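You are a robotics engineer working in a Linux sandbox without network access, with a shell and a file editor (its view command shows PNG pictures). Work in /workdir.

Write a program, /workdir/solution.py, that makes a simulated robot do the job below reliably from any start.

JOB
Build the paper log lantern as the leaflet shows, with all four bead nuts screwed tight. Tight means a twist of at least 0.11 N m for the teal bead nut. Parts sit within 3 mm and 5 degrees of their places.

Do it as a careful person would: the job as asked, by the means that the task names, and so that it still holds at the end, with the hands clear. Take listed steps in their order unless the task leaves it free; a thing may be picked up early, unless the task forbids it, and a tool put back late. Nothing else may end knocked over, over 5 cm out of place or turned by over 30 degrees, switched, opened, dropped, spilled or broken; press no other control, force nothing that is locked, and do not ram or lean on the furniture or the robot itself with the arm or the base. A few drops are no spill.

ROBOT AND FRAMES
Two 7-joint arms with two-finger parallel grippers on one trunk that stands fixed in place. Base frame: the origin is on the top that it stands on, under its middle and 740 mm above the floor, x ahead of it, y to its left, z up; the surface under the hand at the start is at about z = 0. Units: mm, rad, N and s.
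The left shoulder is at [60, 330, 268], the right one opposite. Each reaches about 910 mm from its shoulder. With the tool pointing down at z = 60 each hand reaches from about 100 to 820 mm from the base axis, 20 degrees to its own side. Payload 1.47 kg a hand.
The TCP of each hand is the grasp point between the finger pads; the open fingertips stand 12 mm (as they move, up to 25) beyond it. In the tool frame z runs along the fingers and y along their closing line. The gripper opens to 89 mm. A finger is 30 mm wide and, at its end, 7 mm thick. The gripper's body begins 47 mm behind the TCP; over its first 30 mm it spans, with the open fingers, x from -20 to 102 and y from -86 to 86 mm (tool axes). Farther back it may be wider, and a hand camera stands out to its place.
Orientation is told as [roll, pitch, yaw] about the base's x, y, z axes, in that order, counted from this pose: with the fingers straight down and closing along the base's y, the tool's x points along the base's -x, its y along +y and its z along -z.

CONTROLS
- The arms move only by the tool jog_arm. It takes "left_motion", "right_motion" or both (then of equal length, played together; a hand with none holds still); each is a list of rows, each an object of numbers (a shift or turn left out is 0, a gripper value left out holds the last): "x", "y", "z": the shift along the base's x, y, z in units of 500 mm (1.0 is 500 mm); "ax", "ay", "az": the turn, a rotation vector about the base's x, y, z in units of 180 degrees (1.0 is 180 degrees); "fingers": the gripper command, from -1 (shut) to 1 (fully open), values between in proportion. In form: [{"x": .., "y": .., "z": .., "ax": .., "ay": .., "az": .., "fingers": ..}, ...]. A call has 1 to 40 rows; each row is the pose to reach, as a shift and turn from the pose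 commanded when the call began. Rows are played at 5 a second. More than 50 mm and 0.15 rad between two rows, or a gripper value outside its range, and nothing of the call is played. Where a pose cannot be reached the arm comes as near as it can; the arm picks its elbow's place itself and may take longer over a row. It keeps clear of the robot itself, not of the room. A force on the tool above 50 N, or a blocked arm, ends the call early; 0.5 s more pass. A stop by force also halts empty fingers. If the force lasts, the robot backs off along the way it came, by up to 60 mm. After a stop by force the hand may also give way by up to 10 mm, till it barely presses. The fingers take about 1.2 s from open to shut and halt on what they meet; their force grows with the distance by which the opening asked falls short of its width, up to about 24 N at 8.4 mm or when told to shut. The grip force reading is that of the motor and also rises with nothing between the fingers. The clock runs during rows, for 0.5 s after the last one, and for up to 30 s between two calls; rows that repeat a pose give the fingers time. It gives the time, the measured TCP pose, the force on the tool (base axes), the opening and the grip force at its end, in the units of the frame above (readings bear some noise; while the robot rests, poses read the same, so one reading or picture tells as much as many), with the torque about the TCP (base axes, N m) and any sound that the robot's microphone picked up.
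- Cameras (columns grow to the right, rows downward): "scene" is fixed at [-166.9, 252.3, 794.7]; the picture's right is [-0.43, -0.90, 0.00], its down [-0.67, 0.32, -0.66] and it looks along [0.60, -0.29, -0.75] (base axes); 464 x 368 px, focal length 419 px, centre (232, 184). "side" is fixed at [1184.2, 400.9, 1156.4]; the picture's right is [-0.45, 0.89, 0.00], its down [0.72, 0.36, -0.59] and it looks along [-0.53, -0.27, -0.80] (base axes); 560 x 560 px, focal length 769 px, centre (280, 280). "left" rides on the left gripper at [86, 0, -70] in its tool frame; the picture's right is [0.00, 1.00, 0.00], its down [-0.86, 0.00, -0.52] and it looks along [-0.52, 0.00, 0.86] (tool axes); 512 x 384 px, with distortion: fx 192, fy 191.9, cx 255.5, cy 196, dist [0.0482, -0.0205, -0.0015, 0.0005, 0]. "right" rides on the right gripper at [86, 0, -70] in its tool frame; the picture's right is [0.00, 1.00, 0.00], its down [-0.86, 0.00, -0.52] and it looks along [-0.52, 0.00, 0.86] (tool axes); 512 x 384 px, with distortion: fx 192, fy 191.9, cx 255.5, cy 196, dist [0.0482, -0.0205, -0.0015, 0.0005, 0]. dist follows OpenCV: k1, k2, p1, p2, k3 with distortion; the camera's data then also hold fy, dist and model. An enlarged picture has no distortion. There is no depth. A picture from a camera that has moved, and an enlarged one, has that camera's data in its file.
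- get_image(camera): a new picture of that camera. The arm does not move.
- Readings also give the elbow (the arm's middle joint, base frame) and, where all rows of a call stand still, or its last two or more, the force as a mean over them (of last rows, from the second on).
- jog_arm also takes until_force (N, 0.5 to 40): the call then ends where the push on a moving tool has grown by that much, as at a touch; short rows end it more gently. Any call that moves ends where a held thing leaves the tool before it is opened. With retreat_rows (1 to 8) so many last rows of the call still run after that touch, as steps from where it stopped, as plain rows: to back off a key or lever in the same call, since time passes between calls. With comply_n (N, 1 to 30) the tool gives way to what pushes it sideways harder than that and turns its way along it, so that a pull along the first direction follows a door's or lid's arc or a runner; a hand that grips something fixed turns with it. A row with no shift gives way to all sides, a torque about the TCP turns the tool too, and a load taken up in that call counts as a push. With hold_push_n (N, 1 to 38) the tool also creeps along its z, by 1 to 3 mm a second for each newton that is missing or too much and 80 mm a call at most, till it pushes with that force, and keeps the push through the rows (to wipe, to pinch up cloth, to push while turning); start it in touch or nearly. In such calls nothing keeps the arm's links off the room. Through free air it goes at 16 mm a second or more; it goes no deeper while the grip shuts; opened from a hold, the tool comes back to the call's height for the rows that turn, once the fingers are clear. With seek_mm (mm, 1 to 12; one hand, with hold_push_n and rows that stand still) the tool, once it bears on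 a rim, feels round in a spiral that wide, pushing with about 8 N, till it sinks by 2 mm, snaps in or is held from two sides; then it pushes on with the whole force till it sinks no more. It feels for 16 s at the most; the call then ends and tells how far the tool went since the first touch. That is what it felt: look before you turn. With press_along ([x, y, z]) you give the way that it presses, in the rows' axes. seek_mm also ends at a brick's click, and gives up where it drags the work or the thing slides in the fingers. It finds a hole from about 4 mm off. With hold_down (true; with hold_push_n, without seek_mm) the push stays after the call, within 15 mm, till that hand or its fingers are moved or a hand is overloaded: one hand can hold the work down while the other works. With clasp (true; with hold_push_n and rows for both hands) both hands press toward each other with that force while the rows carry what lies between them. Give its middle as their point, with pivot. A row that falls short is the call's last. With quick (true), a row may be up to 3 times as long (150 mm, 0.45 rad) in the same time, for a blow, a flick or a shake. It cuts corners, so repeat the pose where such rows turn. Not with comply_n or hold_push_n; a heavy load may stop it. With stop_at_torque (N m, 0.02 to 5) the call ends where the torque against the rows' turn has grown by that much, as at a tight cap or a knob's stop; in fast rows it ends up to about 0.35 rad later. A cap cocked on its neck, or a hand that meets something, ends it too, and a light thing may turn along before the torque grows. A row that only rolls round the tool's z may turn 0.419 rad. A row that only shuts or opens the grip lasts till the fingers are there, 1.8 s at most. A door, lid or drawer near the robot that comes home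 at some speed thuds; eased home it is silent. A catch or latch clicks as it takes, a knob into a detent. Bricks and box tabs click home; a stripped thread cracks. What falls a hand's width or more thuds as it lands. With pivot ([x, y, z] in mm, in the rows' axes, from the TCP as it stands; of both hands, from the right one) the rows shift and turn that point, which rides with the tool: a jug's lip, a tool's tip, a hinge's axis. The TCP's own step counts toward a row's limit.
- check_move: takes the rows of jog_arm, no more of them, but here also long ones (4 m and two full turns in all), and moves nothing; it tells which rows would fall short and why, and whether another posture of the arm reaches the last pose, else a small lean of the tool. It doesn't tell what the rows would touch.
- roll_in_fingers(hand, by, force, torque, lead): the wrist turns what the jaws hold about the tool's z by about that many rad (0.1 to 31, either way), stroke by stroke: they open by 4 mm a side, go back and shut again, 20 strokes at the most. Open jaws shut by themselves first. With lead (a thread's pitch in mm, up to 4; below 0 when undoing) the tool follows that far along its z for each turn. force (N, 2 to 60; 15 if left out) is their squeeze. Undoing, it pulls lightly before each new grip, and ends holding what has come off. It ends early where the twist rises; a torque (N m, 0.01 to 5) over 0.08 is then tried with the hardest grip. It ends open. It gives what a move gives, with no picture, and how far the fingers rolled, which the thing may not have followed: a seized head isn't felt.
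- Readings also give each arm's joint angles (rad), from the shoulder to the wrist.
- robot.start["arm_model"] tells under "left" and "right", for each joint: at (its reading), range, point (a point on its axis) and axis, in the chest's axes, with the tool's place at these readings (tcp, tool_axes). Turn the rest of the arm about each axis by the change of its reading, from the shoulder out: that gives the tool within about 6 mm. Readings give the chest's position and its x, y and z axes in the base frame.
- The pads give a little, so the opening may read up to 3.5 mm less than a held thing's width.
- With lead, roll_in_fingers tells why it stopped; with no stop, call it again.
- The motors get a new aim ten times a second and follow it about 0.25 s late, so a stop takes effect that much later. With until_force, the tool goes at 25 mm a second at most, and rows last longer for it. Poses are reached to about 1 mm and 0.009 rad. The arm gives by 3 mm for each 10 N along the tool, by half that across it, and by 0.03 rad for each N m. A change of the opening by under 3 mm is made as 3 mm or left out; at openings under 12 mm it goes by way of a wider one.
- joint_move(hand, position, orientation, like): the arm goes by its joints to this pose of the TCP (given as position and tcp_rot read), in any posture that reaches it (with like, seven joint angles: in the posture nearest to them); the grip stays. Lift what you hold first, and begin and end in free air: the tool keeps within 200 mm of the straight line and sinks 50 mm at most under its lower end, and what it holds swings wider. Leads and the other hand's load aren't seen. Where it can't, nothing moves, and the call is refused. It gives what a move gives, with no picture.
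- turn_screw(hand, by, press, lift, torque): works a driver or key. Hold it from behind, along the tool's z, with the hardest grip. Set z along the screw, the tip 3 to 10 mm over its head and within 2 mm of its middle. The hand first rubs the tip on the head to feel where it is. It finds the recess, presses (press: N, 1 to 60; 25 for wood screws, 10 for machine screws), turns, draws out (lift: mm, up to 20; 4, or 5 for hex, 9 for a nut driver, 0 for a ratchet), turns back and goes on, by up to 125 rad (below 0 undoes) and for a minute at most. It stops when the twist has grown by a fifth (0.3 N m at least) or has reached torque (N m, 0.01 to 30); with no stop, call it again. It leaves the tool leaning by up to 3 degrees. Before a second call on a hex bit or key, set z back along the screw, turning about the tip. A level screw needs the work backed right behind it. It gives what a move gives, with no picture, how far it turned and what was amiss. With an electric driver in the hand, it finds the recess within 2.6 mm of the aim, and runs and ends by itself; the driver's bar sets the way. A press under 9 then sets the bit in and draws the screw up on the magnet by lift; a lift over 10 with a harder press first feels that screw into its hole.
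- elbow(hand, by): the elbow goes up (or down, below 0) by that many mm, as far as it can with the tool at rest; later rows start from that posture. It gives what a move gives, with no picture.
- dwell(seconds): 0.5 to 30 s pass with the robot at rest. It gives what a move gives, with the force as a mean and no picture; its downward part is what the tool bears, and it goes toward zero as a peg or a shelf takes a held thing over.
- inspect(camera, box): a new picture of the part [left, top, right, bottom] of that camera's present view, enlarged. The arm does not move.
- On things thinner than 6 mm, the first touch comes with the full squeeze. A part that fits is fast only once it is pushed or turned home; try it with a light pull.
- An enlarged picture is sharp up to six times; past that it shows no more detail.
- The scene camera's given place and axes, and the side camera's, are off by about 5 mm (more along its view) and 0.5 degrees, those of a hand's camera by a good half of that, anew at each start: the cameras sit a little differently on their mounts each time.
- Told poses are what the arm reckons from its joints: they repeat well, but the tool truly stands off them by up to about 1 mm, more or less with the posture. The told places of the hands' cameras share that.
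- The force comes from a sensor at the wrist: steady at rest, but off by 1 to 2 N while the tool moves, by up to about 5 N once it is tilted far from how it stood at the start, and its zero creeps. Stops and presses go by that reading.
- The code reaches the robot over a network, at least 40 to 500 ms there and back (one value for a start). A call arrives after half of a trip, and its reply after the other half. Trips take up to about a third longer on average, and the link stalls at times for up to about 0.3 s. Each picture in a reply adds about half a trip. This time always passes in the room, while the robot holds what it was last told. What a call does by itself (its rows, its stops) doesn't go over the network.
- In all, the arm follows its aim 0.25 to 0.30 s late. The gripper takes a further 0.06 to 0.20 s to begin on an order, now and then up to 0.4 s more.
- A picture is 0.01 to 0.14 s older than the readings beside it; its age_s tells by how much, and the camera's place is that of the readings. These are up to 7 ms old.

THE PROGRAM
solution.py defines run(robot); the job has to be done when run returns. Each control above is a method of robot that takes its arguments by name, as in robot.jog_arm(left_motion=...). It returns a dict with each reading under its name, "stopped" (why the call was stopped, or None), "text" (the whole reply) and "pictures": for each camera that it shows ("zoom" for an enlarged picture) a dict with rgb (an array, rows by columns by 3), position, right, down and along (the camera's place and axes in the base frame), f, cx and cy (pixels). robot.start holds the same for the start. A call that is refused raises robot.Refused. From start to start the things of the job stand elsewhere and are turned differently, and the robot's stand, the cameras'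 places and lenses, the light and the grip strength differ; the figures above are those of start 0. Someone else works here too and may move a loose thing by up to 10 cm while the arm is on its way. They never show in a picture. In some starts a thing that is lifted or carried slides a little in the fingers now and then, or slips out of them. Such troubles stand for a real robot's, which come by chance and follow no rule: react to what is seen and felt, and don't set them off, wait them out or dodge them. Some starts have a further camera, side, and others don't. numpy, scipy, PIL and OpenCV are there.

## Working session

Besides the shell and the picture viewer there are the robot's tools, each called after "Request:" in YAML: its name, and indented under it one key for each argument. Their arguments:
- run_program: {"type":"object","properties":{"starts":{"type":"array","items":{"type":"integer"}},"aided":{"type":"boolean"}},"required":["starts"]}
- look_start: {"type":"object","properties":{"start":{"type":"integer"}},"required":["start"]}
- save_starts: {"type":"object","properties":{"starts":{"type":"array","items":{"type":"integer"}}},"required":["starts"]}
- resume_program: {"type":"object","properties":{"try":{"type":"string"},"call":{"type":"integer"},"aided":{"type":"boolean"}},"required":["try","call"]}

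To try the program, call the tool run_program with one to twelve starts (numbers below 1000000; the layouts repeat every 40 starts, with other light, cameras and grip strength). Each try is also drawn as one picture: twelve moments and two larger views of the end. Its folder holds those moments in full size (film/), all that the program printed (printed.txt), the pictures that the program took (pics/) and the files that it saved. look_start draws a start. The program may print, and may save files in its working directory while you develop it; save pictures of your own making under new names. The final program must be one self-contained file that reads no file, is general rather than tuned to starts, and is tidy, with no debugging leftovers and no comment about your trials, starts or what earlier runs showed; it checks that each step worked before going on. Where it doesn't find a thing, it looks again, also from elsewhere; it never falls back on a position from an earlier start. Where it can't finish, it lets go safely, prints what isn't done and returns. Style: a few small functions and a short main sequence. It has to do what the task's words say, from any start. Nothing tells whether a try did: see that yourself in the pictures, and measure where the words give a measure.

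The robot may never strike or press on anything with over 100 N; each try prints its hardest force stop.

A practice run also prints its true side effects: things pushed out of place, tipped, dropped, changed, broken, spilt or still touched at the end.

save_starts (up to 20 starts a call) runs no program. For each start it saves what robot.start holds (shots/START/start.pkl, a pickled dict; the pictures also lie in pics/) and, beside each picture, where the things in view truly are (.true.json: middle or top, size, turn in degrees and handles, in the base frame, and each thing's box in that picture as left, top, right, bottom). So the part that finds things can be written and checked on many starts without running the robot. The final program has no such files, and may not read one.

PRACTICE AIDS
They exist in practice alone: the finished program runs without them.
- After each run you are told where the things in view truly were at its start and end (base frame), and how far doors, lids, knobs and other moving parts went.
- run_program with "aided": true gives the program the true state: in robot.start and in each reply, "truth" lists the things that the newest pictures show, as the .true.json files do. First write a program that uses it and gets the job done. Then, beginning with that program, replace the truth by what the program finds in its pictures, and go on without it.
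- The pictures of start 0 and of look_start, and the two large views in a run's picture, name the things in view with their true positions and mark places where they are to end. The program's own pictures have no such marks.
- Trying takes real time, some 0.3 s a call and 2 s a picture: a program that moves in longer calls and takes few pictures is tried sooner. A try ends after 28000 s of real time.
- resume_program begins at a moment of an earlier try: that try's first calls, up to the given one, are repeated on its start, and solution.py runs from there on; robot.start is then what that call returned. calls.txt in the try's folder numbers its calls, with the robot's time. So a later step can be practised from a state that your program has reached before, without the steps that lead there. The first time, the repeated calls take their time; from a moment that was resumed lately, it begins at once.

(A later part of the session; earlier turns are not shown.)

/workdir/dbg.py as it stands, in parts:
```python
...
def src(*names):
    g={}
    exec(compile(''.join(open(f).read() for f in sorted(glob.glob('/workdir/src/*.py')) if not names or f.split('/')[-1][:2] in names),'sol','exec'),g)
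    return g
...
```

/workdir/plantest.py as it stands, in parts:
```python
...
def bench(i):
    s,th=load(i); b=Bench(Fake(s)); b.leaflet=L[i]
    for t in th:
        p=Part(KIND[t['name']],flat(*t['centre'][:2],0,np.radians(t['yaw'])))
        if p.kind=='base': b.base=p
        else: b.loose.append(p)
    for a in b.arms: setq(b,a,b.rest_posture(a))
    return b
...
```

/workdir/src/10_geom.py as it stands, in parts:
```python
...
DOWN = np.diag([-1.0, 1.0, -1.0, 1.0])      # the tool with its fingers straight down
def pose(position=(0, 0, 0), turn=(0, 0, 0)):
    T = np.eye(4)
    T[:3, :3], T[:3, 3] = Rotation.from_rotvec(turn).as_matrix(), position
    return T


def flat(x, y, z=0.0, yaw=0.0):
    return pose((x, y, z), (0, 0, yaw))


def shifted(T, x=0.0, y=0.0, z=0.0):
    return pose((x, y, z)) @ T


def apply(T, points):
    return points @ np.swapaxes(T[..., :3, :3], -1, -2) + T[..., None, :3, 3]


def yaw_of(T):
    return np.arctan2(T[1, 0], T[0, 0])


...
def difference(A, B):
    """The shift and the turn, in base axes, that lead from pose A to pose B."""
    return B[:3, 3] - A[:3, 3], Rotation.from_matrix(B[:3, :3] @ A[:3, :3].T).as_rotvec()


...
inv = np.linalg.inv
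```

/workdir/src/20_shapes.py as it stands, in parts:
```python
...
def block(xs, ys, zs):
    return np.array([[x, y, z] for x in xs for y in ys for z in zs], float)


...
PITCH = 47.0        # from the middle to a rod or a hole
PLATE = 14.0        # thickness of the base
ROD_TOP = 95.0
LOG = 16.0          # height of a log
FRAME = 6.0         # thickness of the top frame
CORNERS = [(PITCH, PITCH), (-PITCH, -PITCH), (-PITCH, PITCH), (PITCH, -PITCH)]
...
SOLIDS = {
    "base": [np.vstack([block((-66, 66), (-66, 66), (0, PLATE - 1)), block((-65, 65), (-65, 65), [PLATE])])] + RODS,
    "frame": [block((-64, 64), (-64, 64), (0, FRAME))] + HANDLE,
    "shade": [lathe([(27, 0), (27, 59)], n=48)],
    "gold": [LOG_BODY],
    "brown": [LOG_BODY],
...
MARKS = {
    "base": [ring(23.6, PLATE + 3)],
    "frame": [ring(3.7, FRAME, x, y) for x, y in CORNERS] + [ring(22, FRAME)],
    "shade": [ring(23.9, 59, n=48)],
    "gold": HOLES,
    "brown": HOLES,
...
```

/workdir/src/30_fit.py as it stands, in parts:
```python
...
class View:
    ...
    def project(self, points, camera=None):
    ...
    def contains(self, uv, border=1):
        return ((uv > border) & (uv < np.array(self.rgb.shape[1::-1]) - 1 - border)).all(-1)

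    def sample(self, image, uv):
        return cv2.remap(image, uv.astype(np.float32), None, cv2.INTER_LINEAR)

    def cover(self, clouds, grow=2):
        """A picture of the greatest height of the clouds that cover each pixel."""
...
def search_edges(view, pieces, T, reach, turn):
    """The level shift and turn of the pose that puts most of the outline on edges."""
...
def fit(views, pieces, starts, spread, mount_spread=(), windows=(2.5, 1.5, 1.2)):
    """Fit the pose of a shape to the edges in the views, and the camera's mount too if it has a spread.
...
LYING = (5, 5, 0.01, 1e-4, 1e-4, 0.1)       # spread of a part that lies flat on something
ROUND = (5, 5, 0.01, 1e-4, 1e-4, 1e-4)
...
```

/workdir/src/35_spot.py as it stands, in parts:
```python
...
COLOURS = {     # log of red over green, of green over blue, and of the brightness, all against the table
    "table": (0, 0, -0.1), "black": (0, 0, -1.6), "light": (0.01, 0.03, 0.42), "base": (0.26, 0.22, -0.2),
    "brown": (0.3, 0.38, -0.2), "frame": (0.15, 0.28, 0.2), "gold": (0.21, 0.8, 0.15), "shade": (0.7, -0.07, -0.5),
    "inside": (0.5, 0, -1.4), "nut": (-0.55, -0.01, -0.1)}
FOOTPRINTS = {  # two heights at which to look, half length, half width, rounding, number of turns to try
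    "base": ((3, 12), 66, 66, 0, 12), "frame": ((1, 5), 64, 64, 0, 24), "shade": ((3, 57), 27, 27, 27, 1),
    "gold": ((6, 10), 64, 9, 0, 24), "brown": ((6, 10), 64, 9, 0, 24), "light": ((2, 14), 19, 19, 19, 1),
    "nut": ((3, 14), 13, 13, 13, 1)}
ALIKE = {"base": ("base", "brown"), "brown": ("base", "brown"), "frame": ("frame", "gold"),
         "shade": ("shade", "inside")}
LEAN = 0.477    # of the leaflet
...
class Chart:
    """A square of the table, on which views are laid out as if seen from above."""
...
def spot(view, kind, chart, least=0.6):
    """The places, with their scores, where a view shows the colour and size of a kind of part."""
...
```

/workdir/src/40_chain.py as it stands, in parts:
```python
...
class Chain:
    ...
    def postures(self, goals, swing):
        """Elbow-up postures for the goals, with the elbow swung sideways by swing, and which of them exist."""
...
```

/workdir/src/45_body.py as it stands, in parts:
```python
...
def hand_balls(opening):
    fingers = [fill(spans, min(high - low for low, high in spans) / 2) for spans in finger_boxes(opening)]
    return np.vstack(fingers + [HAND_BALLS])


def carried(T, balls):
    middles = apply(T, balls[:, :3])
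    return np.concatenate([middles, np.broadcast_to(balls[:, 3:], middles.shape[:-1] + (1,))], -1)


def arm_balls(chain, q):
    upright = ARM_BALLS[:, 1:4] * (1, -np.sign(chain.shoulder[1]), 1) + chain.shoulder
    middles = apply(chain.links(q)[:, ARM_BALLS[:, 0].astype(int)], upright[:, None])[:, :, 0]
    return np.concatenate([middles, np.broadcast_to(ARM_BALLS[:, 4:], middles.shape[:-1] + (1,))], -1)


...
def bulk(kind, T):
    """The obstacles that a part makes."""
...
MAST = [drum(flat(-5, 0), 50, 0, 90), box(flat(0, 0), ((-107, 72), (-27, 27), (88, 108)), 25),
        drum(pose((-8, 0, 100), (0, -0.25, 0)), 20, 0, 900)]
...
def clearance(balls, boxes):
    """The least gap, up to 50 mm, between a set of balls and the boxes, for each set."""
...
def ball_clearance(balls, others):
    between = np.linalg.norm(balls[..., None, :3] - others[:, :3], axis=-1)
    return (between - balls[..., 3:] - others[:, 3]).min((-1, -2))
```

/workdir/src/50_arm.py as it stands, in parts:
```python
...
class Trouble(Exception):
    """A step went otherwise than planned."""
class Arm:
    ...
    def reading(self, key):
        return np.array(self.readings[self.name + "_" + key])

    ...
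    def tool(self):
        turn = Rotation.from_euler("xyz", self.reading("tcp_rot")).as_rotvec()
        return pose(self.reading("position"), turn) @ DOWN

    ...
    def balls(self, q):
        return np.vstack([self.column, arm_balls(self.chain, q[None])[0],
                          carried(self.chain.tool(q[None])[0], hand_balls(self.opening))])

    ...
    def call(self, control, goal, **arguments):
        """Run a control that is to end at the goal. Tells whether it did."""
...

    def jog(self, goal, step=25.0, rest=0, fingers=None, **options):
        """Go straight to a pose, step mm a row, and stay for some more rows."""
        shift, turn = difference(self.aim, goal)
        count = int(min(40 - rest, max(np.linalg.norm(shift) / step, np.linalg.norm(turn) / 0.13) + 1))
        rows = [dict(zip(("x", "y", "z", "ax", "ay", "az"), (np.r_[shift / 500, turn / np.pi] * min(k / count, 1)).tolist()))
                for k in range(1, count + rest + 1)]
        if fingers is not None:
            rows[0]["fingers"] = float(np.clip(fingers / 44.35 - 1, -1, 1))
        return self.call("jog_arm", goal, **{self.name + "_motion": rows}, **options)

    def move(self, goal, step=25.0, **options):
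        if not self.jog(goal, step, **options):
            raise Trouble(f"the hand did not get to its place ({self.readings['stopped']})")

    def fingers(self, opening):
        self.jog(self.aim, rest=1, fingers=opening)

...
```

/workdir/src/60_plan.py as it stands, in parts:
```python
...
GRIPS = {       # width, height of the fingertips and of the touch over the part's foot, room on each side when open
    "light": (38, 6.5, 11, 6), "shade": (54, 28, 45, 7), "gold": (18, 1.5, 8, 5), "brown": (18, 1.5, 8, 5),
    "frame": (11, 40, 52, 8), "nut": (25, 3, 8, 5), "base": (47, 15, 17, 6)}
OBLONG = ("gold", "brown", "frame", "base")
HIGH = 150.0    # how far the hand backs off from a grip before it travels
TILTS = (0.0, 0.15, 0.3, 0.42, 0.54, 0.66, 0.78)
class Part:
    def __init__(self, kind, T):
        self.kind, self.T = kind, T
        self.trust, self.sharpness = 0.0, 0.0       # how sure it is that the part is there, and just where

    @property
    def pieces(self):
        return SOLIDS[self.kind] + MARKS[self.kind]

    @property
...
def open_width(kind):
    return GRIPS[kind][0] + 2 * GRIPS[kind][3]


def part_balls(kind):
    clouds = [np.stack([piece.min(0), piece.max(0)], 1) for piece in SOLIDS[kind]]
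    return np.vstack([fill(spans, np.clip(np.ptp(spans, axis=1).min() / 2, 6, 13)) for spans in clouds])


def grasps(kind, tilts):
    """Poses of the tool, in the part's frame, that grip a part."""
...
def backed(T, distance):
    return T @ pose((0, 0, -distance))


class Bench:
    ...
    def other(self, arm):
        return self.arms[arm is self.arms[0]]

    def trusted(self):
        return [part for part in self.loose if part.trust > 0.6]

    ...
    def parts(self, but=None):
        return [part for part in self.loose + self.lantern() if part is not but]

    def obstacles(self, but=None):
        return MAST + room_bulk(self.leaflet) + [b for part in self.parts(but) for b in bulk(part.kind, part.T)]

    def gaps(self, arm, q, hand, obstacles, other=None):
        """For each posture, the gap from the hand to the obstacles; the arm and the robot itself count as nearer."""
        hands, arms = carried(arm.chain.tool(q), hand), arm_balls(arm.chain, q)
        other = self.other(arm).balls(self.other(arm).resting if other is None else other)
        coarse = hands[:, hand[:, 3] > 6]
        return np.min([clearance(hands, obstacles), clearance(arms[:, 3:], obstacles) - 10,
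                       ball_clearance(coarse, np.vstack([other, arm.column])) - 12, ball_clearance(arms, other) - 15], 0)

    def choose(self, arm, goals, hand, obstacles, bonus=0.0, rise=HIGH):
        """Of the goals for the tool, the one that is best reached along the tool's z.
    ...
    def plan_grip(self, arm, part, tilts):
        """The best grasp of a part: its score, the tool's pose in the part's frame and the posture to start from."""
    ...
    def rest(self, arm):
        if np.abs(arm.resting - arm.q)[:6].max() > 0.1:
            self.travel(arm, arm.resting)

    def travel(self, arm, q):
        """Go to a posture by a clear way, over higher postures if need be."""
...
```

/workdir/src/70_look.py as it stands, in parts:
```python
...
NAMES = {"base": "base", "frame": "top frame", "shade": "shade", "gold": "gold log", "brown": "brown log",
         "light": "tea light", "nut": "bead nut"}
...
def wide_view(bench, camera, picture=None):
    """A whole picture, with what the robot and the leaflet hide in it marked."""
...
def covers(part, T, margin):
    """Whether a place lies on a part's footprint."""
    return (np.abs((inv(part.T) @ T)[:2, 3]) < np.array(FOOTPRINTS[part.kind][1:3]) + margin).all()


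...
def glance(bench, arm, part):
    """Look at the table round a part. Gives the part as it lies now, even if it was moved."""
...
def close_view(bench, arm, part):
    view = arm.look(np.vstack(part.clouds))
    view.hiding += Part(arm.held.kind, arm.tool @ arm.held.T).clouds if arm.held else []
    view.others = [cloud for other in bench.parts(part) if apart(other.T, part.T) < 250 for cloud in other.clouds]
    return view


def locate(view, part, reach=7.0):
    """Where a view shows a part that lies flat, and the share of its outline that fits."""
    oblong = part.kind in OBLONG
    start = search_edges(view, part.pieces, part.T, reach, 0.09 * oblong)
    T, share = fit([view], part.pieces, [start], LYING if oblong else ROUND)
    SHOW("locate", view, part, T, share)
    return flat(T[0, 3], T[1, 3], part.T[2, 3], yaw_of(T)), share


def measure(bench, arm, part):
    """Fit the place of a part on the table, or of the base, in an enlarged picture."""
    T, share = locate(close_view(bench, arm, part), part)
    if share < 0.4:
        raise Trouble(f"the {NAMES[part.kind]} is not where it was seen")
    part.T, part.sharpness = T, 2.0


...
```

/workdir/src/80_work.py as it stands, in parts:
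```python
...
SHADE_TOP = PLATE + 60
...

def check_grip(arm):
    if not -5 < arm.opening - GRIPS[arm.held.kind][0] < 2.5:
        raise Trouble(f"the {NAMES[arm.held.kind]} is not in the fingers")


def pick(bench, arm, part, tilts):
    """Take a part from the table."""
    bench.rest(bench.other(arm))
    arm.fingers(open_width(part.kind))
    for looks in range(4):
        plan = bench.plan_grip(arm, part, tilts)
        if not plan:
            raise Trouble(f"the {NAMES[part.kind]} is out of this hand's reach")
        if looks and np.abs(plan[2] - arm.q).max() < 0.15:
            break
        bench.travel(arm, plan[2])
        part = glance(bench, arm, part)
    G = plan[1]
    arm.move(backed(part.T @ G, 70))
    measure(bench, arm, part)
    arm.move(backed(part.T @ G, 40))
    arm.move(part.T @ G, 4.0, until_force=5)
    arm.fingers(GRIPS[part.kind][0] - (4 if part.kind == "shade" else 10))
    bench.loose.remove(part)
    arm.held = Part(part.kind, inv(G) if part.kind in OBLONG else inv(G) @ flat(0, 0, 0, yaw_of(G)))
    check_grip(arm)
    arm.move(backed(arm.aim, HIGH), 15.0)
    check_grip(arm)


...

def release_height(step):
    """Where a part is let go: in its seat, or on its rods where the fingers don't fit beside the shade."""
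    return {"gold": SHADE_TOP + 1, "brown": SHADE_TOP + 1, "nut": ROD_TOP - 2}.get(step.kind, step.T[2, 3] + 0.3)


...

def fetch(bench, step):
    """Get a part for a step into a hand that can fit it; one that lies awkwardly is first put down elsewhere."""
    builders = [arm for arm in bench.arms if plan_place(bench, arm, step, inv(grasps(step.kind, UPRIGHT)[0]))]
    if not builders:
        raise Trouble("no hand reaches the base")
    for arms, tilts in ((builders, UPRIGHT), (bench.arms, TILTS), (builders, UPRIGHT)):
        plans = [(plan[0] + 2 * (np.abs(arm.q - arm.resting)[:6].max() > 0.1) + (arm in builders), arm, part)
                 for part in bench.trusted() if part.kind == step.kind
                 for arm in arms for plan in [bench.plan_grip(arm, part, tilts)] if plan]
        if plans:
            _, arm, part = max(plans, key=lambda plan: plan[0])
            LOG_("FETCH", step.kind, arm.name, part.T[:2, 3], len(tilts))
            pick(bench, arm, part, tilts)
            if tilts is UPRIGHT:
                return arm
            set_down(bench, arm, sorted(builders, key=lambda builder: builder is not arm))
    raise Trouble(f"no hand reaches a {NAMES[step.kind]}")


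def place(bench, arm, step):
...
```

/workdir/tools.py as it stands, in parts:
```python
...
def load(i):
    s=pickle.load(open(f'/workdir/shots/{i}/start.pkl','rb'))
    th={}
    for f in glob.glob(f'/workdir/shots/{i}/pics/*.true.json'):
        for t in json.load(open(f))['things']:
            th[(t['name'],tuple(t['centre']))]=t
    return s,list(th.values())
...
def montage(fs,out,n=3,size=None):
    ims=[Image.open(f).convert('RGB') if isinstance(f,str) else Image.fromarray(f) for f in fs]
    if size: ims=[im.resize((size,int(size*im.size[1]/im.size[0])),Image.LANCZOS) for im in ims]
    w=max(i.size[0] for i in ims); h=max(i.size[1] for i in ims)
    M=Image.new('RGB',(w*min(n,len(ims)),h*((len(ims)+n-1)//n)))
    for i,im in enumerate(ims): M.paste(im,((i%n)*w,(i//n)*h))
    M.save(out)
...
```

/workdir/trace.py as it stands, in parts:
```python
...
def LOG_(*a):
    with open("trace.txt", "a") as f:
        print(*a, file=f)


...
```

Request:
resume_program:
  try: "018_start12"
  call: 332
  aided: true

```text
start 12: the program crashed; ended at 764 s after 91 calls; force stops 0; side effects: ln top is still touched; picture: runs/020_start12/film.png
truly, at the start (base frame, mm): lantern base middle [407.0, 153.0, 48.0], turned -40.0 degrees; battery tea light middle [305.0, -6.0, 18.0], turned 3.0 degrees; red card shade middle [552.0, -160.0, 30.0], turned -89.0 degrees; gold paper log middle [698.0, 161.0, 8.0], turned -58.0 degrees; gold paper log middle [695.0, -206.0, 8.0], turned -132.0 degrees; brown paper log middle [109.0, -46.0, 8.0], turned -74.0 degrees; brown paper log middle [252.0, 111.0, 8.0], turned -96.0 degrees; gold paper log middle [554.0, 104.0, 8.0], turned 118.0 degrees; gold paper log middle [681.0, 23.0, 8.0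], turned -169.0 degrees; brown paper log middle [225.0, -126.0, 8.0], turned 41.0 degrees; brown paper log middle [169.0, 69.0, 8.0], turned -82.0 degrees; lantern top frame middle [440.0, -110.0, 30.0], turned 3.0 degrees; teal bead nut middle [559.0, -50.0, 11.0], turned 150.0 degrees; teal bead nut middle [511.0, 0.0, 11.0], turned -27.0 degrees; teal bead nut middle [408.0, -221.0, 11.0], turned 87.0 degrees; teal bead nut middle [329.0, -85.0, 11.0], turned 177.0 degrees
truly, at the end (base frame, mm): lantern base middle [358.0, 176.0, 48.0], turned -103.0 degrees; battery tea light middle [357.0, 176.0, 32.0], turned -85.0 degrees; red card shade middle [358.0, 176.0, 44.0], turned -117.0 degrees; brown paper log middle [403.0, 166.0, 38.0], turned -103.0 degrees; gold paper log middle [368.0, 222.0, 22.0], turned -14.0 degrees; gold paper log middle [369.0, 221.0, 54.0], turned 166.0 degrees; brown paper log middle [312.0, 187.0, 38.0], turned 77.0 degrees; brown paper log middle [403.0, 165.0, 70.0], turned -104.0 degrees; lantern top frame middle [359.0, 177.0, 108.0], turned -13.0 degrees; teal bead nut middle [559.0, -50.0, 11.0], turned 150.0 degrees; teal bead nut middle [414.0, 211.0, 95.0], turned -77.0 degrees; teal bead nut middle [408.0, -221.0, 11.0], turned 87.0 degrees; teal bead nut middle [329.0, -85.0, 11.0], turned 177.0 degrees
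(53.0, -41.0, {'name': 'teal bead nut', 'centre': [403.0, 220.0, 95.0], 'size': [25.0, 25.0, 22.0], 'yaw': 12.0, 'tilt': 0, 'foot_top_z': [84.0, 106.0]})
a hand 57 rel, base (34.0, -78.0) [0.13 0.06 0.06 0.03 0.04] [-1.6  0.5 -0.1] None
   start (45.0, -79.0)
b hand 57 rel, base (29.0, -105.0) [0.27 0.14 0.14 0.12 0.08] [-0.8 -0.5  5. ] None
   start (31.0, -91.0)
c hand 57 rel, base (27.0, -120.0) [0.21 0.15 0.09 0.04 0.05] [-0.8 -0.3  5.1] None
   start (28.0, -112.0)
d hand 1 rel, base (28.0, -113.0) [-0.21 -0.16 -0.07 -0.02 -0.1 ] [ 1.  -0.2  0. ] stopped in row 2 (right hand): the torqu
   start (34.0, -94.0)
e hand 56 rel, base (26.0, -103.0) [0.28 0.18 0.11 0.11 0.06] [ 0.3 -0.5  5.5] None
Traceback (most recent call last):
  File "solution.py", line 1182, in run
    loosen()
    ~~~~~~^^
  File "solution.py", line 1173, in loosen
    regrip()
    ~~~~~~^^
  File "solution.py", line 1162, in regrip
    arm.move(shifted(home, nut["centre"][0] + 1, nut["centre"][1] - 1, z + 24.8))
    ~~~~~~~~^^^^^^^^^^^^^^^^^^^^^^^^^^^^^^^^^^^^^^^^^^^^^^^^^^^^^^^^^^^^^^^^^^^^^
  File "solution.py", line 598, in move
    raise Trouble(f"the hand did not get to its place ({self.readings['stopped']})")
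<run_path>.Trouble: the hand did not get to its place (None)
```

```bash
cd /workdir; python - <<'E'
s=open('src/50_arm.py').read()
s=s.replace('''    def jog(self, goal, step=25.0, rest=0, fingers=None, **options):
        """Go straight to a pose, step mm a row, and stay for some more rows."""
        shift, turn = difference(self.aim, goal)
        count = int(min(40 - rest, max(np.linalg.norm(shift) / step, np.linalg.norm(turn) / 0.13) + 1))
        rows = [dict(zip(("x", "y", "z", "ax", "ay", "az"), (np.r_[shift / 500, turn / np.pi] * min(k / count, 1)).tolist()))
                for k in range(1, count + rest + 1)]
        if fingers is not None:
            rows[0]["fingers"] = float(np.clip(fingers / 44.35 - 1, -1, 1))
        return self.call("jog_arm", goal, **{self.name + "_motion": rows}, **options)
''','''    def play(self, shift, turn, count, rest=0, fingers=None, **options):
        """Make a shift and a turn in so many rows, and stay for some more."""
        whole, count = np.r_[shift / 500, turn / np.pi], min(int(count) + 1, 40 - rest)
        rows = [dict(zip(("x", "y", "z", "ax", "ay", "az"), (whole * min(k / count, 1)).tolist()))
                for k in range(1, count + rest + 1)]
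        if fingers is not None:
            rows[0]["fingers"] = float(np.clip(fingers / 44.35 - 1, -1, 1))
        goal = pose(self.aim[:3, 3] + shift, turn)
        goal[:3, :3] = goal[:3, :3] @ self.aim[:3, :3]
        return self.call("jog_arm", goal, **{self.name + "_motion": rows}, **options)

    def jog(self, goal, step=25.0, **options):
        """Go straight to a pose, step mm a row."""
        shift, turn = difference(self.aim, goal)
        return self.play(shift, turn, max(np.linalg.norm(shift) / step, np.linalg.norm(turn) / 0.13), **options)

    def roll(self, angle, step=0.4, **options):
        """Turn about the tool's z, step rad a row."""
        return self.play(np.zeros(3), self.aim[:3, 2] * angle, abs(angle) / step, **options)
''')
open('src/50_arm.py','w').write(s)

s=open('src/35_spot.py').read()
s=s.replace('''    "nut": ((3, 14), 13, 13, 13, 1)}''','''    "nut": ((3, 14), 13, 13, 13, 1), "lantern": ((0, 14), 66, 66, 0, 12)}''')
s=s.replace('''"shade": ("shade", "inside")}''','''"shade": ("shade", "inside"), "lantern": tuple(COLOURS)[1:]}''')
open('src/35_spot.py','w').write(s)

s=open('src/70_look.py').read()
s=s.replace('''def locate(view, part, reach=7.0):
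    """Where a view shows a part that lies flat, and the share of its outline that fits."""
    oblong = part.kind in OBLONG
    start = search_edges(view, part.pieces, part.T, reach, 0.09 * oblong)
    T, share = fit([view], part.pieces, [start], LYING if oblong else ROUND)
''','''def locate(view, part, reach=7.0):
    """Where a view shows a part that lies flat, and the share of its outline that fits."""
    oblong = part.kind in OBLONG
    start = search_edges(view, part.pieces, part.T, reach, reach / 70 * oblong)
    T, share = fit([view], part.pieces, [start], LYING if oblong else ROUND)
''')
s=s.replace('''    """Fit the place of a part on the table, or of the base, in an enlarged picture."""
    T, share = locate(close_view(bench, arm, part), part)
    if share < 0.4:
        raise Trouble(f"the {NAMES[part.kind]} is not where it was seen")
    part.T, part.sharpness = T, 2.0
''','''    """Fit the place of a part on the table in an enlarged picture."""
    T, share = locate(close_view(bench, arm, part), part)
    if share < 0.5:
        raise Trouble(f"the {NAMES[part.kind]} is not where it was seen")
    part.T, part.sharpness = T, 2.0


def find_base(bench):
    """Look for the base, with what is built on it, round its last place."""
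    old, chart = bench.base.T, Chart(bench.base.T[:2, 3], 240, 3)
    found = [(score, T) for camera in bench.cameras for T, score in spot(wide_view(bench, camera), "lantern", chart)
             if not any(covers(part, T, 0) for part in bench.trusted() if part.kind == "frame")]
    if found:
        T = max(found, key=lambda hit: hit[0])[1]
        bench.base.T = T @ flat(0, 0, 0, np.round(yaw_of(inv(T) @ old) / (np.pi / 2)) * np.pi / 2)


def measure_base(bench, arm):
    """Fit the place of the base in an enlarged picture, and give that picture."""
    view = close_view(bench, arm, bench.base)
    for reach in (4.0, 14.0):
        T, share = locate(view, bench.base, reach)
        if share > 0.55:
            bench.base.T = T
            return view
    raise Trouble("the base is not where it was seen")


def along_grain(view, T):
    """The base's pose, turned so that its x runs along the grain of its wood."""
    xy = Chart((0, 0), 58, 1).xy
    uv = view.project(apply(T, np.dstack([xy, np.full(xy.shape[:2], PLATE)])))
    grey = cv2.GaussianBlur(np.log(view.sample(view.rgb, uv).sum(2) + 20.0), (0, 0), 1.5)
    wood = view.contains(uv) & (view.sample(view.cover(view.hiding + view.others), uv) <= -99)
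    across, along = (np.median(np.abs(slope[wood])) for slope in np.gradient(grey))
    LOG_("   grain", across / along)
    return T if across > along else T @ flat(0, 0, 0, np.pi / 2)
''')
open('src/70_look.py','w').write(s)

s=open('src/60_plan.py').read()
s=s.replace('''        self.trust, self.sharpness = 0.0, 0.0       # how sure it is that the part is there, and just where

    @property
    def pieces(self):
        return SOLIDS[self.kind] + MARKS[self.kind]
''','''        self.trust, self.sharpness = 0.0, 0.0       # how sure it is that the part is there, and just where
        self.pieces = SOLIDS[kind] + MARKS[kind]    # what gives its edges in a picture
''')
open('src/60_plan.py','w').write(s)

s=open('src/80_work.py').read()
s=s.replace('''    arm.fingers(GRIPS[part.kind][0] - (4 if part.kind == "shade" else 10))
    bench.loose.remove(part)
    arm.held = Part(part.kind, inv(G) if part.kind in OBLONG else inv(G) @ flat(0, 0, 0, yaw_of(G)))
    check_grip(arm)
    arm.move''','''    arm.fingers(GRIPS[part.kind][0] - (4 if part.kind == "shade" else 10))
    if not grips(arm, part.kind):
        arm.fingers(open_width(part.kind))
        raise Trouble(f"the fingers did not shut on the {NAMES[part.kind]}")
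    bench.loose.remove(part)
    arm.held = Part(part.kind, inv(G) if part.kind in OBLONG else inv(G) @ flat(0, 0, 0, yaw_of(G)))
    arm.move''')
s=s.replace('''def check_grip(arm):
    if not -5 < arm.opening - GRIPS[arm.held.kind][0] < 2.5:
''','''def grips(arm, kind):
    return -3 < arm.opening - GRIPS[kind][0] < 2.5 and arm.reading("finger_force") > 4


def check_grip(arm):
    if not grips(arm, arm.held.kind):
''')
a=s.index('def release_height'); b=s.index('def fetch')
s=s[:a]+'''def heights(step):
    """How high a part's foot is where it can first touch the lantern, and where it is let go.
    Logs slide the last of the way, since the fingers don't fit between them and the shade."""
    seat = step.T[2, 3]
    return {"light": (PLATE + 4, seat), "shade": (PLATE + 35, seat), "frame": (ROD_TOP, seat),
            "nut": (ROD_TOP, THREAD)}.get(step.kind, (ROD_TOP, SHADE_TOP + 1))


def plan_strokes(bench, arm, step):
    """The widest clear turn of the hand round a nut: the nut's place at its start, and the angle."""
    places = np.array([step.T @ flat(0, 0, 0, yaw) for yaw in np.arange(36) * np.pi / 18])
    q, found = arm.chain.postures(bench.base.T @ places @ NUT_GRIP, 0.0)
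    clear = found & (np.abs(q[:, 6]) < 2.8) & (bench.gaps(arm, q, hand_balls(NUT_OPEN), bench.obstacles()) > 2)
    order = np.argsort(q[:, 6] * arm.chain.signs[6] * -1)
    runs = [np.append(clear[order[k:]], False).argmin() for k in range(36)]
    return places[order[np.argmax(runs)]], (max(runs) - 1) * np.pi / 18


def plan_place(bench, arm, step, held):
    """The best way to bring a held part to its place: score, the part's pose on the base, the posture to start from."""
    turns = 2 if step.kind in OBLONG else 24
    places = [step.T @ flat(0, 0, 0, 2 * np.pi * k / turns) for k in range(turns)]
    if step.kind == "nut":
        start, stroke = plan_strokes(bench, arm, step)
        if stroke < 1.2:
            return None
        places = [start @ flat(0, 0, 0, -stroke * k / 6 + yaw_of(NUT_GRIP @ held)) for k in range(4)]
    places = np.array([shifted(place, z=heights(step)[1] - step.T[2, 3]) for place in places])
    found = bench.choose(arm, bench.base.T @ places @ inv(held), hand_balls(GRIPS[step.kind][0] + 8), bench.obstacles(),
                         rise=HIGH - places[0, 2, 3])
    return found and (found[0], places[found[1]], found[2])


'''+s[b:]
open('src/80_work.py','w').write(s)
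E
python - <<'E'
import sys; sys.path.insert(0,'/workdir')
from dbg import src
import pickle, numpy as np
g=src('10','40')
s=pickle.load(open('/workdir/shots/12/start.pkl','rb'))
for n in ('left','right'):
    c=g['Chain'](s['arm_model'][n],np.array(s['chest position'])); print(c.signs)
    q=np.array([s[n+'_joint angles']]); T=c.tool(q)[0]; q2=q.copy(); q2[0,6]+=.1
    print(g['yaw_of'](np.linalg.inv(T)@c.tool(q2)[0]))
E
cat /workdir/plantest.py
```

```text
[-1.  1. -1.  1. -1.  1. -1.]
-0.09999999999999946
[1. 1. 1. 1. 1. 1. 1.]
0.10000000000000009
from tools import *; from dbg import *
import time,sys
g=src(); globals().update(g)
L=pickle.load(open('leaf.pkl','rb'))
class Fake:
    def __init__(s,start): s.start=start
def setq(b,arm,q):
    T=arm.chain.tool(q[None])[0]
    b.readings[arm.name+'_joint angles']=q; b.readings[arm.name+'_position']=T[:3,3]; b.readings[arm.name+'_tcp_rot']=Rotation.from_matrix((T@DOWN)[:3,:3]).as_euler('xyz')
def bench(i):
    s,th=load(i); b=Bench(Fake(s)); b.leaflet=L[i]
    for t in th:
        p=Part(KIND[t['name']],flat(*t['centre'][:2],0,np.radians(t['yaw'])))
        if p.kind=='base': b.base=p
        else: b.loose.append(p)
    for a in b.arms: setq(b,a,b.rest_posture(a))
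    return b
if __name__=='__main__':
  for i in range(int(sys.argv[1]),int(sys.argv[2])):
    t0=time.time(); b=bench(i); out=[]
    for p in b.loose:
        up=[b.plan_grip(a,p,[0]) for a in b.arms]
        if any(up): continue
        tl=[b.plan_grip(a,p,TILTS) for a in b.arms]
        out.append((p.kind,p.T[:2,3].round().tolist(),[round(float(np.linalg.norm(p.T[:2,3]-a.chain.shoulder[:2]))) for a in b.arms],[t and (round(float(t[0])),round(np.degrees(tilt_of(t[1]))),round(np.degrees(t[1][2,1])),round(t[1][0,3])) for t in tl],'' if any(tl) else 'NONE!!!'))
    print(i,len(b.loose),[a.tool[:2,3].round().tolist() for a in b.arms],round(time.time()-t0),out,flush=True)
```

```bash
cd /workdir; cat > src/80_work.py <<'E'


# ---------------------------------------------------------------- handling parts

STEPS = [Part("light", flat(0, 0, PLATE)), Part("shade", flat(0, 0, PLATE))] + \
        [Part(("gold", "brown")[layer % 2], flat(0, 0, PLATE + layer * LOG, layer % 2 * np.pi / 2) @ flat(0, side))
         for layer in range(4) for side in (PITCH, -PITCH)] + \
        [Part("frame", flat(0, 0, PLATE + 4 * LOG))] + \
        [Part("nut", flat(x, y, PLATE + 4 * LOG + FRAME)) for x, y in CORNERS]
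SHADE_TOP = PLATE + 60
THREAD = 90.0   # the height of a nut's foot as its thread begins
UPRIGHT = (0.0,)


def grips(arm, kind):
    return -3 < arm.opening - GRIPS[kind][0] < 2.5 and arm.reading("finger_force") > 4


def check_grip(arm):
    if not grips(arm, arm.held.kind):
        raise Trouble(f"the {NAMES[arm.held.kind]} is not in the fingers")


def pick(bench, arm, part, tilts):
    """Take a part from the table."""
    bench.rest(bench.other(arm))
    arm.fingers(open_width(part.kind))
    for looks in range(4):
        plan = bench.plan_grip(arm, part, tilts)
        if not plan:
            raise Trouble(f"the {NAMES[part.kind]} is out of this hand's reach")
        if looks and np.abs(plan[2] - arm.q).max() < 0.15:
            break
        bench.travel(arm, plan[2])
        part = glance(bench, arm, part)
    G = plan[1]
    arm.move(backed(part.T @ G, 70))
    measure(bench, arm, part)
    arm.move(backed(part.T @ G, 40))
    arm.move(part.T @ G, 4.0, until_force=5)
    arm.fingers(GRIPS[part.kind][0] - (4 if part.kind == "shade" else 10))
    if not grips(arm, part.kind):
        arm.fingers(open_width(part.kind))
        raise Trouble(f"the fingers did not shut on the {NAMES[part.kind]}")
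    bench.loose.remove(part)
    arm.held = Part(part.kind, inv(G) if part.kind in OBLONG else inv(G) @ flat(0, 0, 0, yaw_of(G)))
    arm.move(backed(arm.aim, HIGH), 15.0)
    check_grip(arm)


def free_places(bench, kind, arms):
    """Clear places on the table that suit the reach of these arms, the best first."""
    places = apply(bench.leaflet, block(np.arange(-450, 451, 25), np.arange(-550, -70, 25), [0]))
    size = np.hypot(*FOOTPRINTS[kind][1:3])
    others = [b for part in bench.parts() for b in bulk(part.kind, part.T)] + MAST
    room = np.min([clearance(np.c_[places[:, :2], np.full((len(places), 2), (z, size))][:, None], others)
                   for z in (8, 90)], 0)
    strain = sum(np.maximum(0, np.abs(np.linalg.norm(places[:, :2] - arm.chain.shoulder[:2], axis=1) - 470) - 120)
                 for arm in arms)
    scores = np.where(room > (-25 if kind in OBLONG else 10), np.minimum(room, 30) - 0.2 * strain, -np.inf)
    return [places[k] for k in np.argsort(-scores)[:40] if scores[k] > -np.inf]


def set_down(bench, arm, takers):
    """Put the held part on a clear place from which one of the takers can lift it with an upright hand."""
    kind, hand = arm.held.kind, hand_balls(open_width(arm.held.kind))
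    load = np.vstack([hand, carried(arm.held.T, part_balls(kind) + (0, 0, 12, 10))])
    for taker in takers:
        for x, y, _ in free_places(bench, kind, {arm, taker}):
            places = np.array([flat(x, y, 0, yaw) for yaw in np.arange(12) * np.pi / 6])
            plan = bench.choose(arm, places @ inv(arm.held.T), load, bench.obstacles())
            part = plan and Part(kind, places[plan[1]])
            if plan and bench.plan_grip(taker, part, UPRIGHT):
                bench.travel(arm, plan[2])
                check_grip(arm)
                goal = part.T @ inv(arm.held.T)
                arm.move(backed(goal, 25))
                arm.jog(goal, 2.5, until_force=3)
                arm.fingers(open_width(kind))
                arm.held, part.trust = None, 1.0
                bench.loose.append(part)
                arm.move(backed(arm.aim, HIGH), 15.0)
                return
    raise Trouble(f"there is no place to put the {NAMES[kind]} down")


def heights(step):
    """How high a part's foot is where it can first touch the lantern, and where it is let go.
    Logs slide the last of the way, since the fingers don't fit between them and the shade."""
    seat = step.T[2, 3]
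    return {"light": (PLATE + 4, seat), "shade": (PLATE + 35, seat), "frame": (ROD_TOP, seat),
            "nut": (ROD_TOP, THREAD)}.get(step.kind, (ROD_TOP, SHADE_TOP + 1))


def plan_place(bench, arm, step, held):
    """The best way to bring a held part to its place: score, the part's pose on the base, the posture to start from."""
    turns = 2 if step.kind in OBLONG else 24
    places = np.array([shifted(step.T, z=heights(step)[1] - step.T[2, 3]) @ flat(0, 0, 0, 2 * np.pi * k / turns)
                       for k in range(turns)])
    found = bench.choose(arm, bench.base.T @ places @ inv(held), hand_balls(GRIPS[step.kind][0] + 8), bench.obstacles(),
                         rise=HIGH - places[0, 2, 3])
    return found and (found[0], places[found[1]], found[2])


def fetch(bench, step):
    """Get a part for a step into a hand that can fit it; one that lies awkwardly is first put down elsewhere."""
    builders = [arm for arm in bench.arms if plan_place(bench, arm, step, inv(grasps(step.kind, UPRIGHT)[0]))]
    if not builders:
        raise Trouble("no hand reaches the base")
    for arms, tilts in ((builders, UPRIGHT), (bench.arms, TILTS), (builders, UPRIGHT)):
        plans = [(plan[0] + 2 * (np.abs(arm.q - arm.resting)[:6].max() > 0.1) + (arm in builders), arm, part)
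                 for part in bench.trusted() if part.kind == step.kind
                 for arm in arms for plan in [bench.plan_grip(arm, part, tilts)] if plan]
        if plans:
            _, arm, part = max(plans, key=lambda plan: plan[0])
            LOG_("FETCH", step.kind, arm.name, part.T[:2, 3], len(tilts))
            pick(bench, arm, part, tilts)
            if tilts is UPRIGHT:
                return arm
            set_down(bench, arm, sorted(builders, key=lambda builder: builder is not arm))
    raise Trouble(f"no hand reaches a {NAMES[step.kind]}")
E
sed -i 's/for a in b.arms: setq(b,a,b.rest_posture(a))/for a in b.arms:\n        a.resting=b.rest_posture(a); setq(b,a,a.resting)/; s/else: b.loose.append(p)/else: b.loose.append(p); p.trust=1/' plantest.py
cat > plantest3.py <<'E'
from plantest import *
for i in range(40):
    b=bench(i); out=[]
    b.loose=[]
    for step in STEPS:
        ok=[bool(plan_place(b,a,step,inv(grasps(step.kind,UPRIGHT)[0]))) for a in b.arms]
        t=''.join('LR'[k] for k in (0,1) if ok[k]) or '!!'
        if step.kind=='nut':
            for a,o in zip(b.arms,ok):
                if not o: continue
                goals=np.array([b.base.T@step.T@flat(0,0,29.8,y)@DOWN for y in (0,np.pi)])
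                q,f=a.chain.postures(goals,0.)
                spins=np.arange(-2.8,2.81,.2); q=np.c_[np.tile(q[f][0,:6],(len(spins),1)),spins]
                gp=b.gaps(a,q,hand_balls(33),b.obstacles())
                t+=' '+(''.join('.' if x>2 else '#' for x in gp) if gp.min()<=2 else 'all')
        out.append(t); b.built.append(step)
    print(i,[round(float(np.linalg.norm(b.base.T[:2,3]-a.chain.shoulder[:2]))) for a in b.arms],'|'.join(out),flush=True)
E
python plantest3.py
```

```text
0 [443, 568] LR|LR|LR|LR|LR|LR|LR|LR|LR|LR|LR|LR .......##.............###.... ..........####............##.|LR ......###.............###.... ............##.............##|LR .........##.............###.. ........###..............##..|LR ..........###.............##. .........##.............###..
1 [203, 625] R|R|!!|LR|LR|!!|!!|LR|LR|!!|LR|!!|LR ......##.............###..... .............####............|!!|LR ......##..............###.... ..........####.............##
2 [641, 239] LR|LR|LR|LR|!!|LR|LR|LR|!!|LR|LR|LR .....###.............###..... #.............##.............|R ...........###.............##|!!|LR ........##.............####.. .........###.............###.
3 [493, 529] LR|LR|LR|LR|LR|LR|LR|LR|LR|LR|LR|LR .##............####.......... ...##.............###........|LR ##.............##............ ..####............##.........|LR ..##..............###........ ##............####...........|LR ..###.............##......... ###..............##..........
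4 [483, 523] LR|LR|LR|LR|LR|LR|LR|LR|LR|LR|LR|LR .##.............###.......... ..###.............###........|LR ##.............##............ ..####............##.........|LR ..###.............###........ ##............####...........|LR ..###.............##......... ###..............##..........
5 [274, 586] LR|LR|LR|LR|LR|LR|LR|LR|LR|LR|LR|LR ..####.............##........ ###............###...........|LR .....##.............###...... #.............####...........|LR .......####............##.... .............###............#|LR ......##.............####.... ...........####.............#
6 [498, 570] LR|LR|LR|LR|LR|LR|LR|LR|LR|LR|LR|LR .............##............## ....###.............##.......|LR .............###............. .....##.............####.....|LR ###............##............ ..###..............##........|LR ##..............###.......... ..##............####.........
7 [184, 740] !!|!!|L|!!|!!|L|L|!!|!!|L|L|L .........##.............###..|!!|!!|L .............###.............
8 [525, 278] LR|LR|LR|LR|LR|LR|LR|LR|LR|LR|LR|LR ..........##.............###. .........###.............##..|LR .........####.............##. ...........###.............##|LR ............##.............## .......###..............##...|LR .............###............. ........##.............###...
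9 [268, 652] LR|LR|LR|LR|LR|LR|LR|LR|LR|LR|LR|LR ...##............####........ .##.............###..........|L ###.............##...........|LR ....##.............###....... .............###.............|LR ....###.............##....... #..............##............
10 [475, 568] LR|LR|LR|LR|LR|LR|LR|LR|LR|LR|LR|LR ..##............####......... .##.............####.........|LR ###.............##........... .####............##..........|LR ...##..............###....... #............####............|LR ...###.............##........ ##.............##............
11 [479, 264] LR|LR|LR|LR|LR|LR|LR|LR|LR|LR|LR|LR ..........##.............###. ..........###.............##.|LR ..........###.............##. .............##.............#|LR ............##.............## ........####.............##..|L .............###.............
12 [390, 595] LR|LR|LR|LR|LR|LR|LR|LR|LR|LR|LR|LR ...........##............#### ......####............###....|LR ...........###.............## ........##.............###...|LR .............##.............# ....####.............##......|LR #.............###............ ....###............####......
13 [397, 538] LR|LR|LR|LR|LR|LR|LR|LR|LR|LR|LR|LR ........##.............###... ..........###.............##.|LR .......####.............##... ...........##..............##|LR ..........##.............###. .......####.............##...|LR ...........###.............## ........###............####..
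14 [511, 633] LR|LR|LR|LR|LR|LR|LR|LR|LR|LR|LR|LR .....####.............##..... ...........##..............##|LR .......##.............###.... ..........###.............##.|LR .........####............##.. ........##.............###...|L ........##..............###..
15 [425, 552] LR|LR|LR|LR|LR|LR|LR|LR|LR|LR|LR|LR ..##.............###......... .##..............###.........|LR ###.............###.......... .####............##..........|LR ....##.............###....... #............####............|LR ....###.............##....... ##.............##............
16 [442, 591] LR|LR|LR|LR|LR|LR|LR|LR|LR|LR|LR|LR ##.............###........... ..###.............##.........|LR .##.............###.......... ..##.............###.........|LR ..####............###........ ##..............##...........|LR ...##.............####....... #.............###............
17 [446, 605] LR|LR|LR|LR|LR|LR|LR|LR|LR|LR|LR|LR ......##............####..... ............###.............#|LR ....###.............###...... .............##.............#|LR .......##.............####... .........####.............##.|LR ........###.............##... ..........###............####
18 [219, 602] R|R|LR|!!|LR|R|LR|!!|LR|R|LR|LR ....##.............###....... .##.............####.........|!!|LR .....##.............###...... .............###.............|!!
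19 [443, 602] LR|LR|LR|LR|LR|LR|LR|LR|LR|LR|LR|LR ##............####........... ...##..............###.......|LR #.............##............. ...###.............##........|LR .###.............###......... ###............####..........|LR .###.............##.......... .###.............##..........
20 [438, 587] LR|LR|LR|LR|LR|LR|LR|LR|LR|LR|LR|LR ##.............###........... ...##.............####.......|LR #.............##............. ...###.............##........|LR ..##.............####........ ##.............###...........|LR .###.............##.......... ####.............##..........
21 [180, 625] !!|!!|LR|!!|!!|!!|LR|!!|!!|!!|L|LR ....##.............###....... .##.............####.........|!!|LR ....##..............###...... #............####............|!!
22 [497, 555] LR|LR|LR|LR|LR|LR|LR|LR|LR|LR|LR|LR ......###.............###.... ...........###.............##|LR .......##.............###.... ..........###.............##.|LR ..........###.............##. .........##............####..|LR .........##.............####. ........###.............##...
23 [179, 616] !!|!!|LR|!!|!!|R|LR|!!|!!|R|L|LR .......##.............###.... ............####............#|!!|LR .......##..............###... ..........###.............##.|!!
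24 [487, 628] LR|LR|LR|LR|LR|LR|LR|LR|LR|LR|LR|LR .............##.............# ...####............###.......|LR #............####............ ....##.............####......|LR ###............###........... .####.............##.........|LR ###.............###.......... .##.............###..........
25 [493, 529] LR|LR|LR|LR|LR|LR|LR|LR|LR|LR|LR|LR .##............####.......... ...##.............###........|LR ##.............##............ ..####............##.........|LR ..##..............###........ ##............####...........|LR ..###.............##......... ###..............##..........
26 [245, 491] LR|LR|LR|LR|R|LR|LR|LR|R|LR|LR|LR #.............##............. ......###.............##.....|LR .##.............###.......... .......##.............####...|!!|LR ..##..............###........ ....##............####.......
27 [493, 520] LR|LR|LR|LR|LR|LR|LR|LR|LR|LR|LR|LR .##.............###.......... ..##..............###........|LR ##.............##............ ..####............##.........|LR ..###.............###........ ##............####...........|LR ..####............##......... ###.............###..........
28 [493, 529] LR|LR|LR|LR|LR|LR|LR|LR|LR|LR|LR|LR .##............####.......... ...##.............###........|LR ##.............##............ ..####............##.........|LR ..##..............###........ ##............####...........|LR ..###.............##......... ###..............##..........
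29 [486, 648] LR|LR|LR|LR|LR|LR|LR|LR|LR|LR|LR|LR ......##.............###..... ...........###.............##|LR ....####.............##...... ............##.............##|L .......###.............###...|LR ........####............###.. .........##.............###..
30 [514, 537] LR|LR|LR|LR|LR|LR|LR|LR|LR|LR|LR|LR ##.............###........... ...##.............####.......|LR #.............###............ ...###.............##........|LR ..##.............####........ ##.............###...........|LR .####............##.......... ####.............##..........
31 [380, 326] LR|LR|LR|LR|LR|LR|LR|LR|LR|LR|LR|LR ..##.............###......... .......##..............###...|LR ###.............##........... .....####............###.....|LR ...###.............###....... ...##.............###........|LR ...####............##........ ....###.............###......
32 [485, 676] LR|LR|LR|L|LR|LR|LR|L|LR|LR|LR|LR ..........####.............## ......##..............###....|L ...........##............####|LR ..............###............ ...##.............###........|L .............##.............#
33 [174, 685] !!|!!|!!|!!|!!|R|!!|!!|!!|R|!!|L ........###............####..|!!|!!|!!
34 [514, 538] LR|LR|LR|LR|LR|LR|LR|LR|LR|LR|LR|LR ##.............###........... ...##.............####.......|LR #..............##............ ..####............###........|LR ..##.............####........ ##.............###...........|LR .####............##.......... ####.............##..........
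35 [496, 548] LR|LR|LR|LR|LR|LR|LR|LR|LR|LR|LR|LR .##............####.......... ..##..............###........|LR ##.............##............ ..####............##.........|LR ..##..............###........ ##............####...........|LR ..###.............##......... ###.............###..........
36 [448, 605] LR|LR|LR|LR|LR|LR|LR|LR|LR|LR|LR|LR ###.............##........... .###.............##..........|LR ..##............####......... .##.............####.........|LR ...###.............##........ ##.............##............|LR ...##..............###....... .............###.............
37 [237, 626] LR|LR|LR|LR|R|LR|LR|LR|R|LR|LR|LR .............##.............# ....####............##.......|LR ##.............###........... .....##.............####.....|!!|LR .##..............###......... ..##.............###.........
38 [643, 246] LR|LR|LR|!!|LR|LR|LR|!!|LR|LR|LR|LR #.............##............. ....###............###.......|!!|LR ####............###.......... ..###..............##........|R ###............####..........
39 [468, 536] LR|LR|LR|LR|LR|LR|LR|LR|LR|LR|LR|LR #............####............ .....##..............###.....|LR .............##.............# ....####............##.......|LR ##..............###.......... ..##.............###.........|LR ###............##............ ..####.............##........
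```

```bash
cd /workdir; cat > plantest4.py <<'E'
from plantest import *
for i in (1,2,7,18,21,23,26,33,37,38):
    b=bench(i)
    print('==',i,b.base.T[:2,3],round(np.degrees(yaw_of(b.base.T))),[round(float(np.linalg.norm(b.base.T[:2,3]-a.chain.shoulder[:2]))) for a in b.arms],[a.resting.round(1)[[0,1,3]].tolist() for a in b.arms])
    b.loose=[]
    for k,step in enumerate(STEPS):
        if k in(0,2,3,4,5,11,12,13,14) and not any(plan_place(b,a,step,inv(grasps(step.kind,UPRIGHT)[0])) for a in b.arms):
            out=[]
            for a in b.arms:
                turns=2 if step.kind in OBLONG else 24
                G=grasps(step.kind,UPRIGHT)[0]
                best=None
                for t in range(turns):
                    goals=np.array([b.base.T@shifted(step.T,z=z-step.T[2,3])@flat(0,0,0,2*np.pi*t/turns)@G for z in (heights(step)[1],105,150)])
                    q,f=a.chain.postures(goals,0.)
                    if not f[:2].all(): continue
                    hand=hand_balls(GRIPS[step.kind][0]+8)
                    hands,arms=carried(a.chain.tool(q),hand),arm_balls(a.chain,q); o=b.other(a).balls(b.other(a).resting); coarse=hands[:,hand[:,3]>6]
                    r=np.array([clearance(hands,b.obstacles()),clearance(arms[:,3:],b.obstacles())-10,ball_clearance(coarse,o)-12,ball_clearance(coarse,a.column)-12,ball_clearance(arms,o)-15])[:,f].min(1)
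                    if best is None or r.min()>best[0].min(): best=r,f.all()
                out.append(best and (best[0].round().astype(int).tolist(),bool(best[1])))
            print('  ',k,step.kind,out)
        b.built.append(step)
E
python plantest4.py; python -c "
from tools import *
montage([f'shots/{i}/pics/000_scene.png' for i in (1,2,7,18,21,33)],'pics/m.png',3)"
```

```text
== 1 [252. 265.] 79 [203, 625] [[-2.0, -0.5, 2.0], [-1.3, -0.5, 2.0]]
   2 gold [None, ([4, 40, -27, 489, -36], True)]
   5 brown [None, ([4, 40, 4, 540, -6], True)]
   11 nut [None, ([9, 40, -41, 495, -50], True)]
   13 nut [None, ([5, 40, -7, 390, -17], True)]
== 2 [ 291. -268.] 39 [641, 239] [[0.3, -0.5, 2.0], [-2.0, -0.5, 2.0]]
   4 brown [([4, 40, 2, 528, -8], True), None]
   13 nut [([8, 40, -5, 479, -13], True), None]
== 7 [234. 389.] -18 [184, 740] [[-2.0, -0.5, 2.0], [-2.0, -0.5, 2.0]]
   0 light [None, None]
   3 gold [None, ([4, 40, -31, 561, -49], True)]
   4 brown [None, None]
   12 nut [None, ([9, 40, -75, 516, -89], True)]
   13 nut [None, None]
== 18 [259. 238.] -134 [219, 602] [[-2.0, -0.5, 2.0], [-2.0, -0.5, 2.0]]
   3 gold [None, ([4, 40, -11, 497, -16], True)]
   12 nut [None, ([5, 40, 6, 543, -7], True)]
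   14 nut [None, ([9, 40, -17, 447, -25], True)]
== 21 [230. 272.] -133 [180, 625] [[-2.0, -0.5, 2.0], [-1.9, -0.5, 2.0]]
   0 light [None, ([5, 40, -11, 501, -14], True)]
   3 gold [None, ([4, 40, -54, 523, -58], True)]
   4 brown [None, ([4, 40, 13, 537, -4], True)]
   5 brown [None, ([4, 40, -13, 448, -22], True)]
   12 nut [None, ([9, 40, -34, 561, -40], True)]
   14 nut [None, ([9, 40, -57, 477, -68], True)]
== 23 [226. 263.] -89 [179, 616] [[-2.0, -0.5, 2.0], [-1.4, -0.5, 2.0]]
   0 light [None, ([7, 40, -6, 476, -13], True)]
   3 gold [None, ([4, 40, -42, 473, -53], True)]
   4 brown [None, ([4, 40, -21, 531, -38], True)]
   12 nut [None, ([9, 40, -69, 525, -73], True)]
   14 nut [None, ([9, 40, -6, 425, -23], True)]
== 26 [211. 137.] -15 [245, 491] [[-2.0, -0.5, 2.0], [-1.4, -0.5, 2.0]]
   13 nut [None, ([9, 40, 8, 415, -16], True)]
== 33 [234. 333.] -44 [174, 685] [[-2.0, -0.5, 2.0], [-2.0, -0.5, 2.0]]
   0 light [None, ([5, 40, -34, 547, -34], True)]
   2 gold [None, None]
   3 gold [None, ([4, 40, -36, 505, -51], True)]
   4 brown [None, None]
   12 nut [None, ([8, 40, -75, 539, -94], True)]
   13 nut [None, None]
   14 nut [None, ([9, 40, -4, 497, -7], True)]
== 37 [284. 254.] 3 [237, 626] [[-2.0, -0.5, 2.0], [-1.4, -0.5, 2.0]]
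   13 nut [None, ([9, 40, -18, 465, -25], True)]
== 38 [ 298. -267.] -45 [643, 246] [[0.5, -0.5, 2.0], [-2.0, -0.5, 2.0]]
   3 gold [([4, 40, 11, 535, 0], True), None]
   12 nut [([9, 40, -2, 447, -10], True), None]
```

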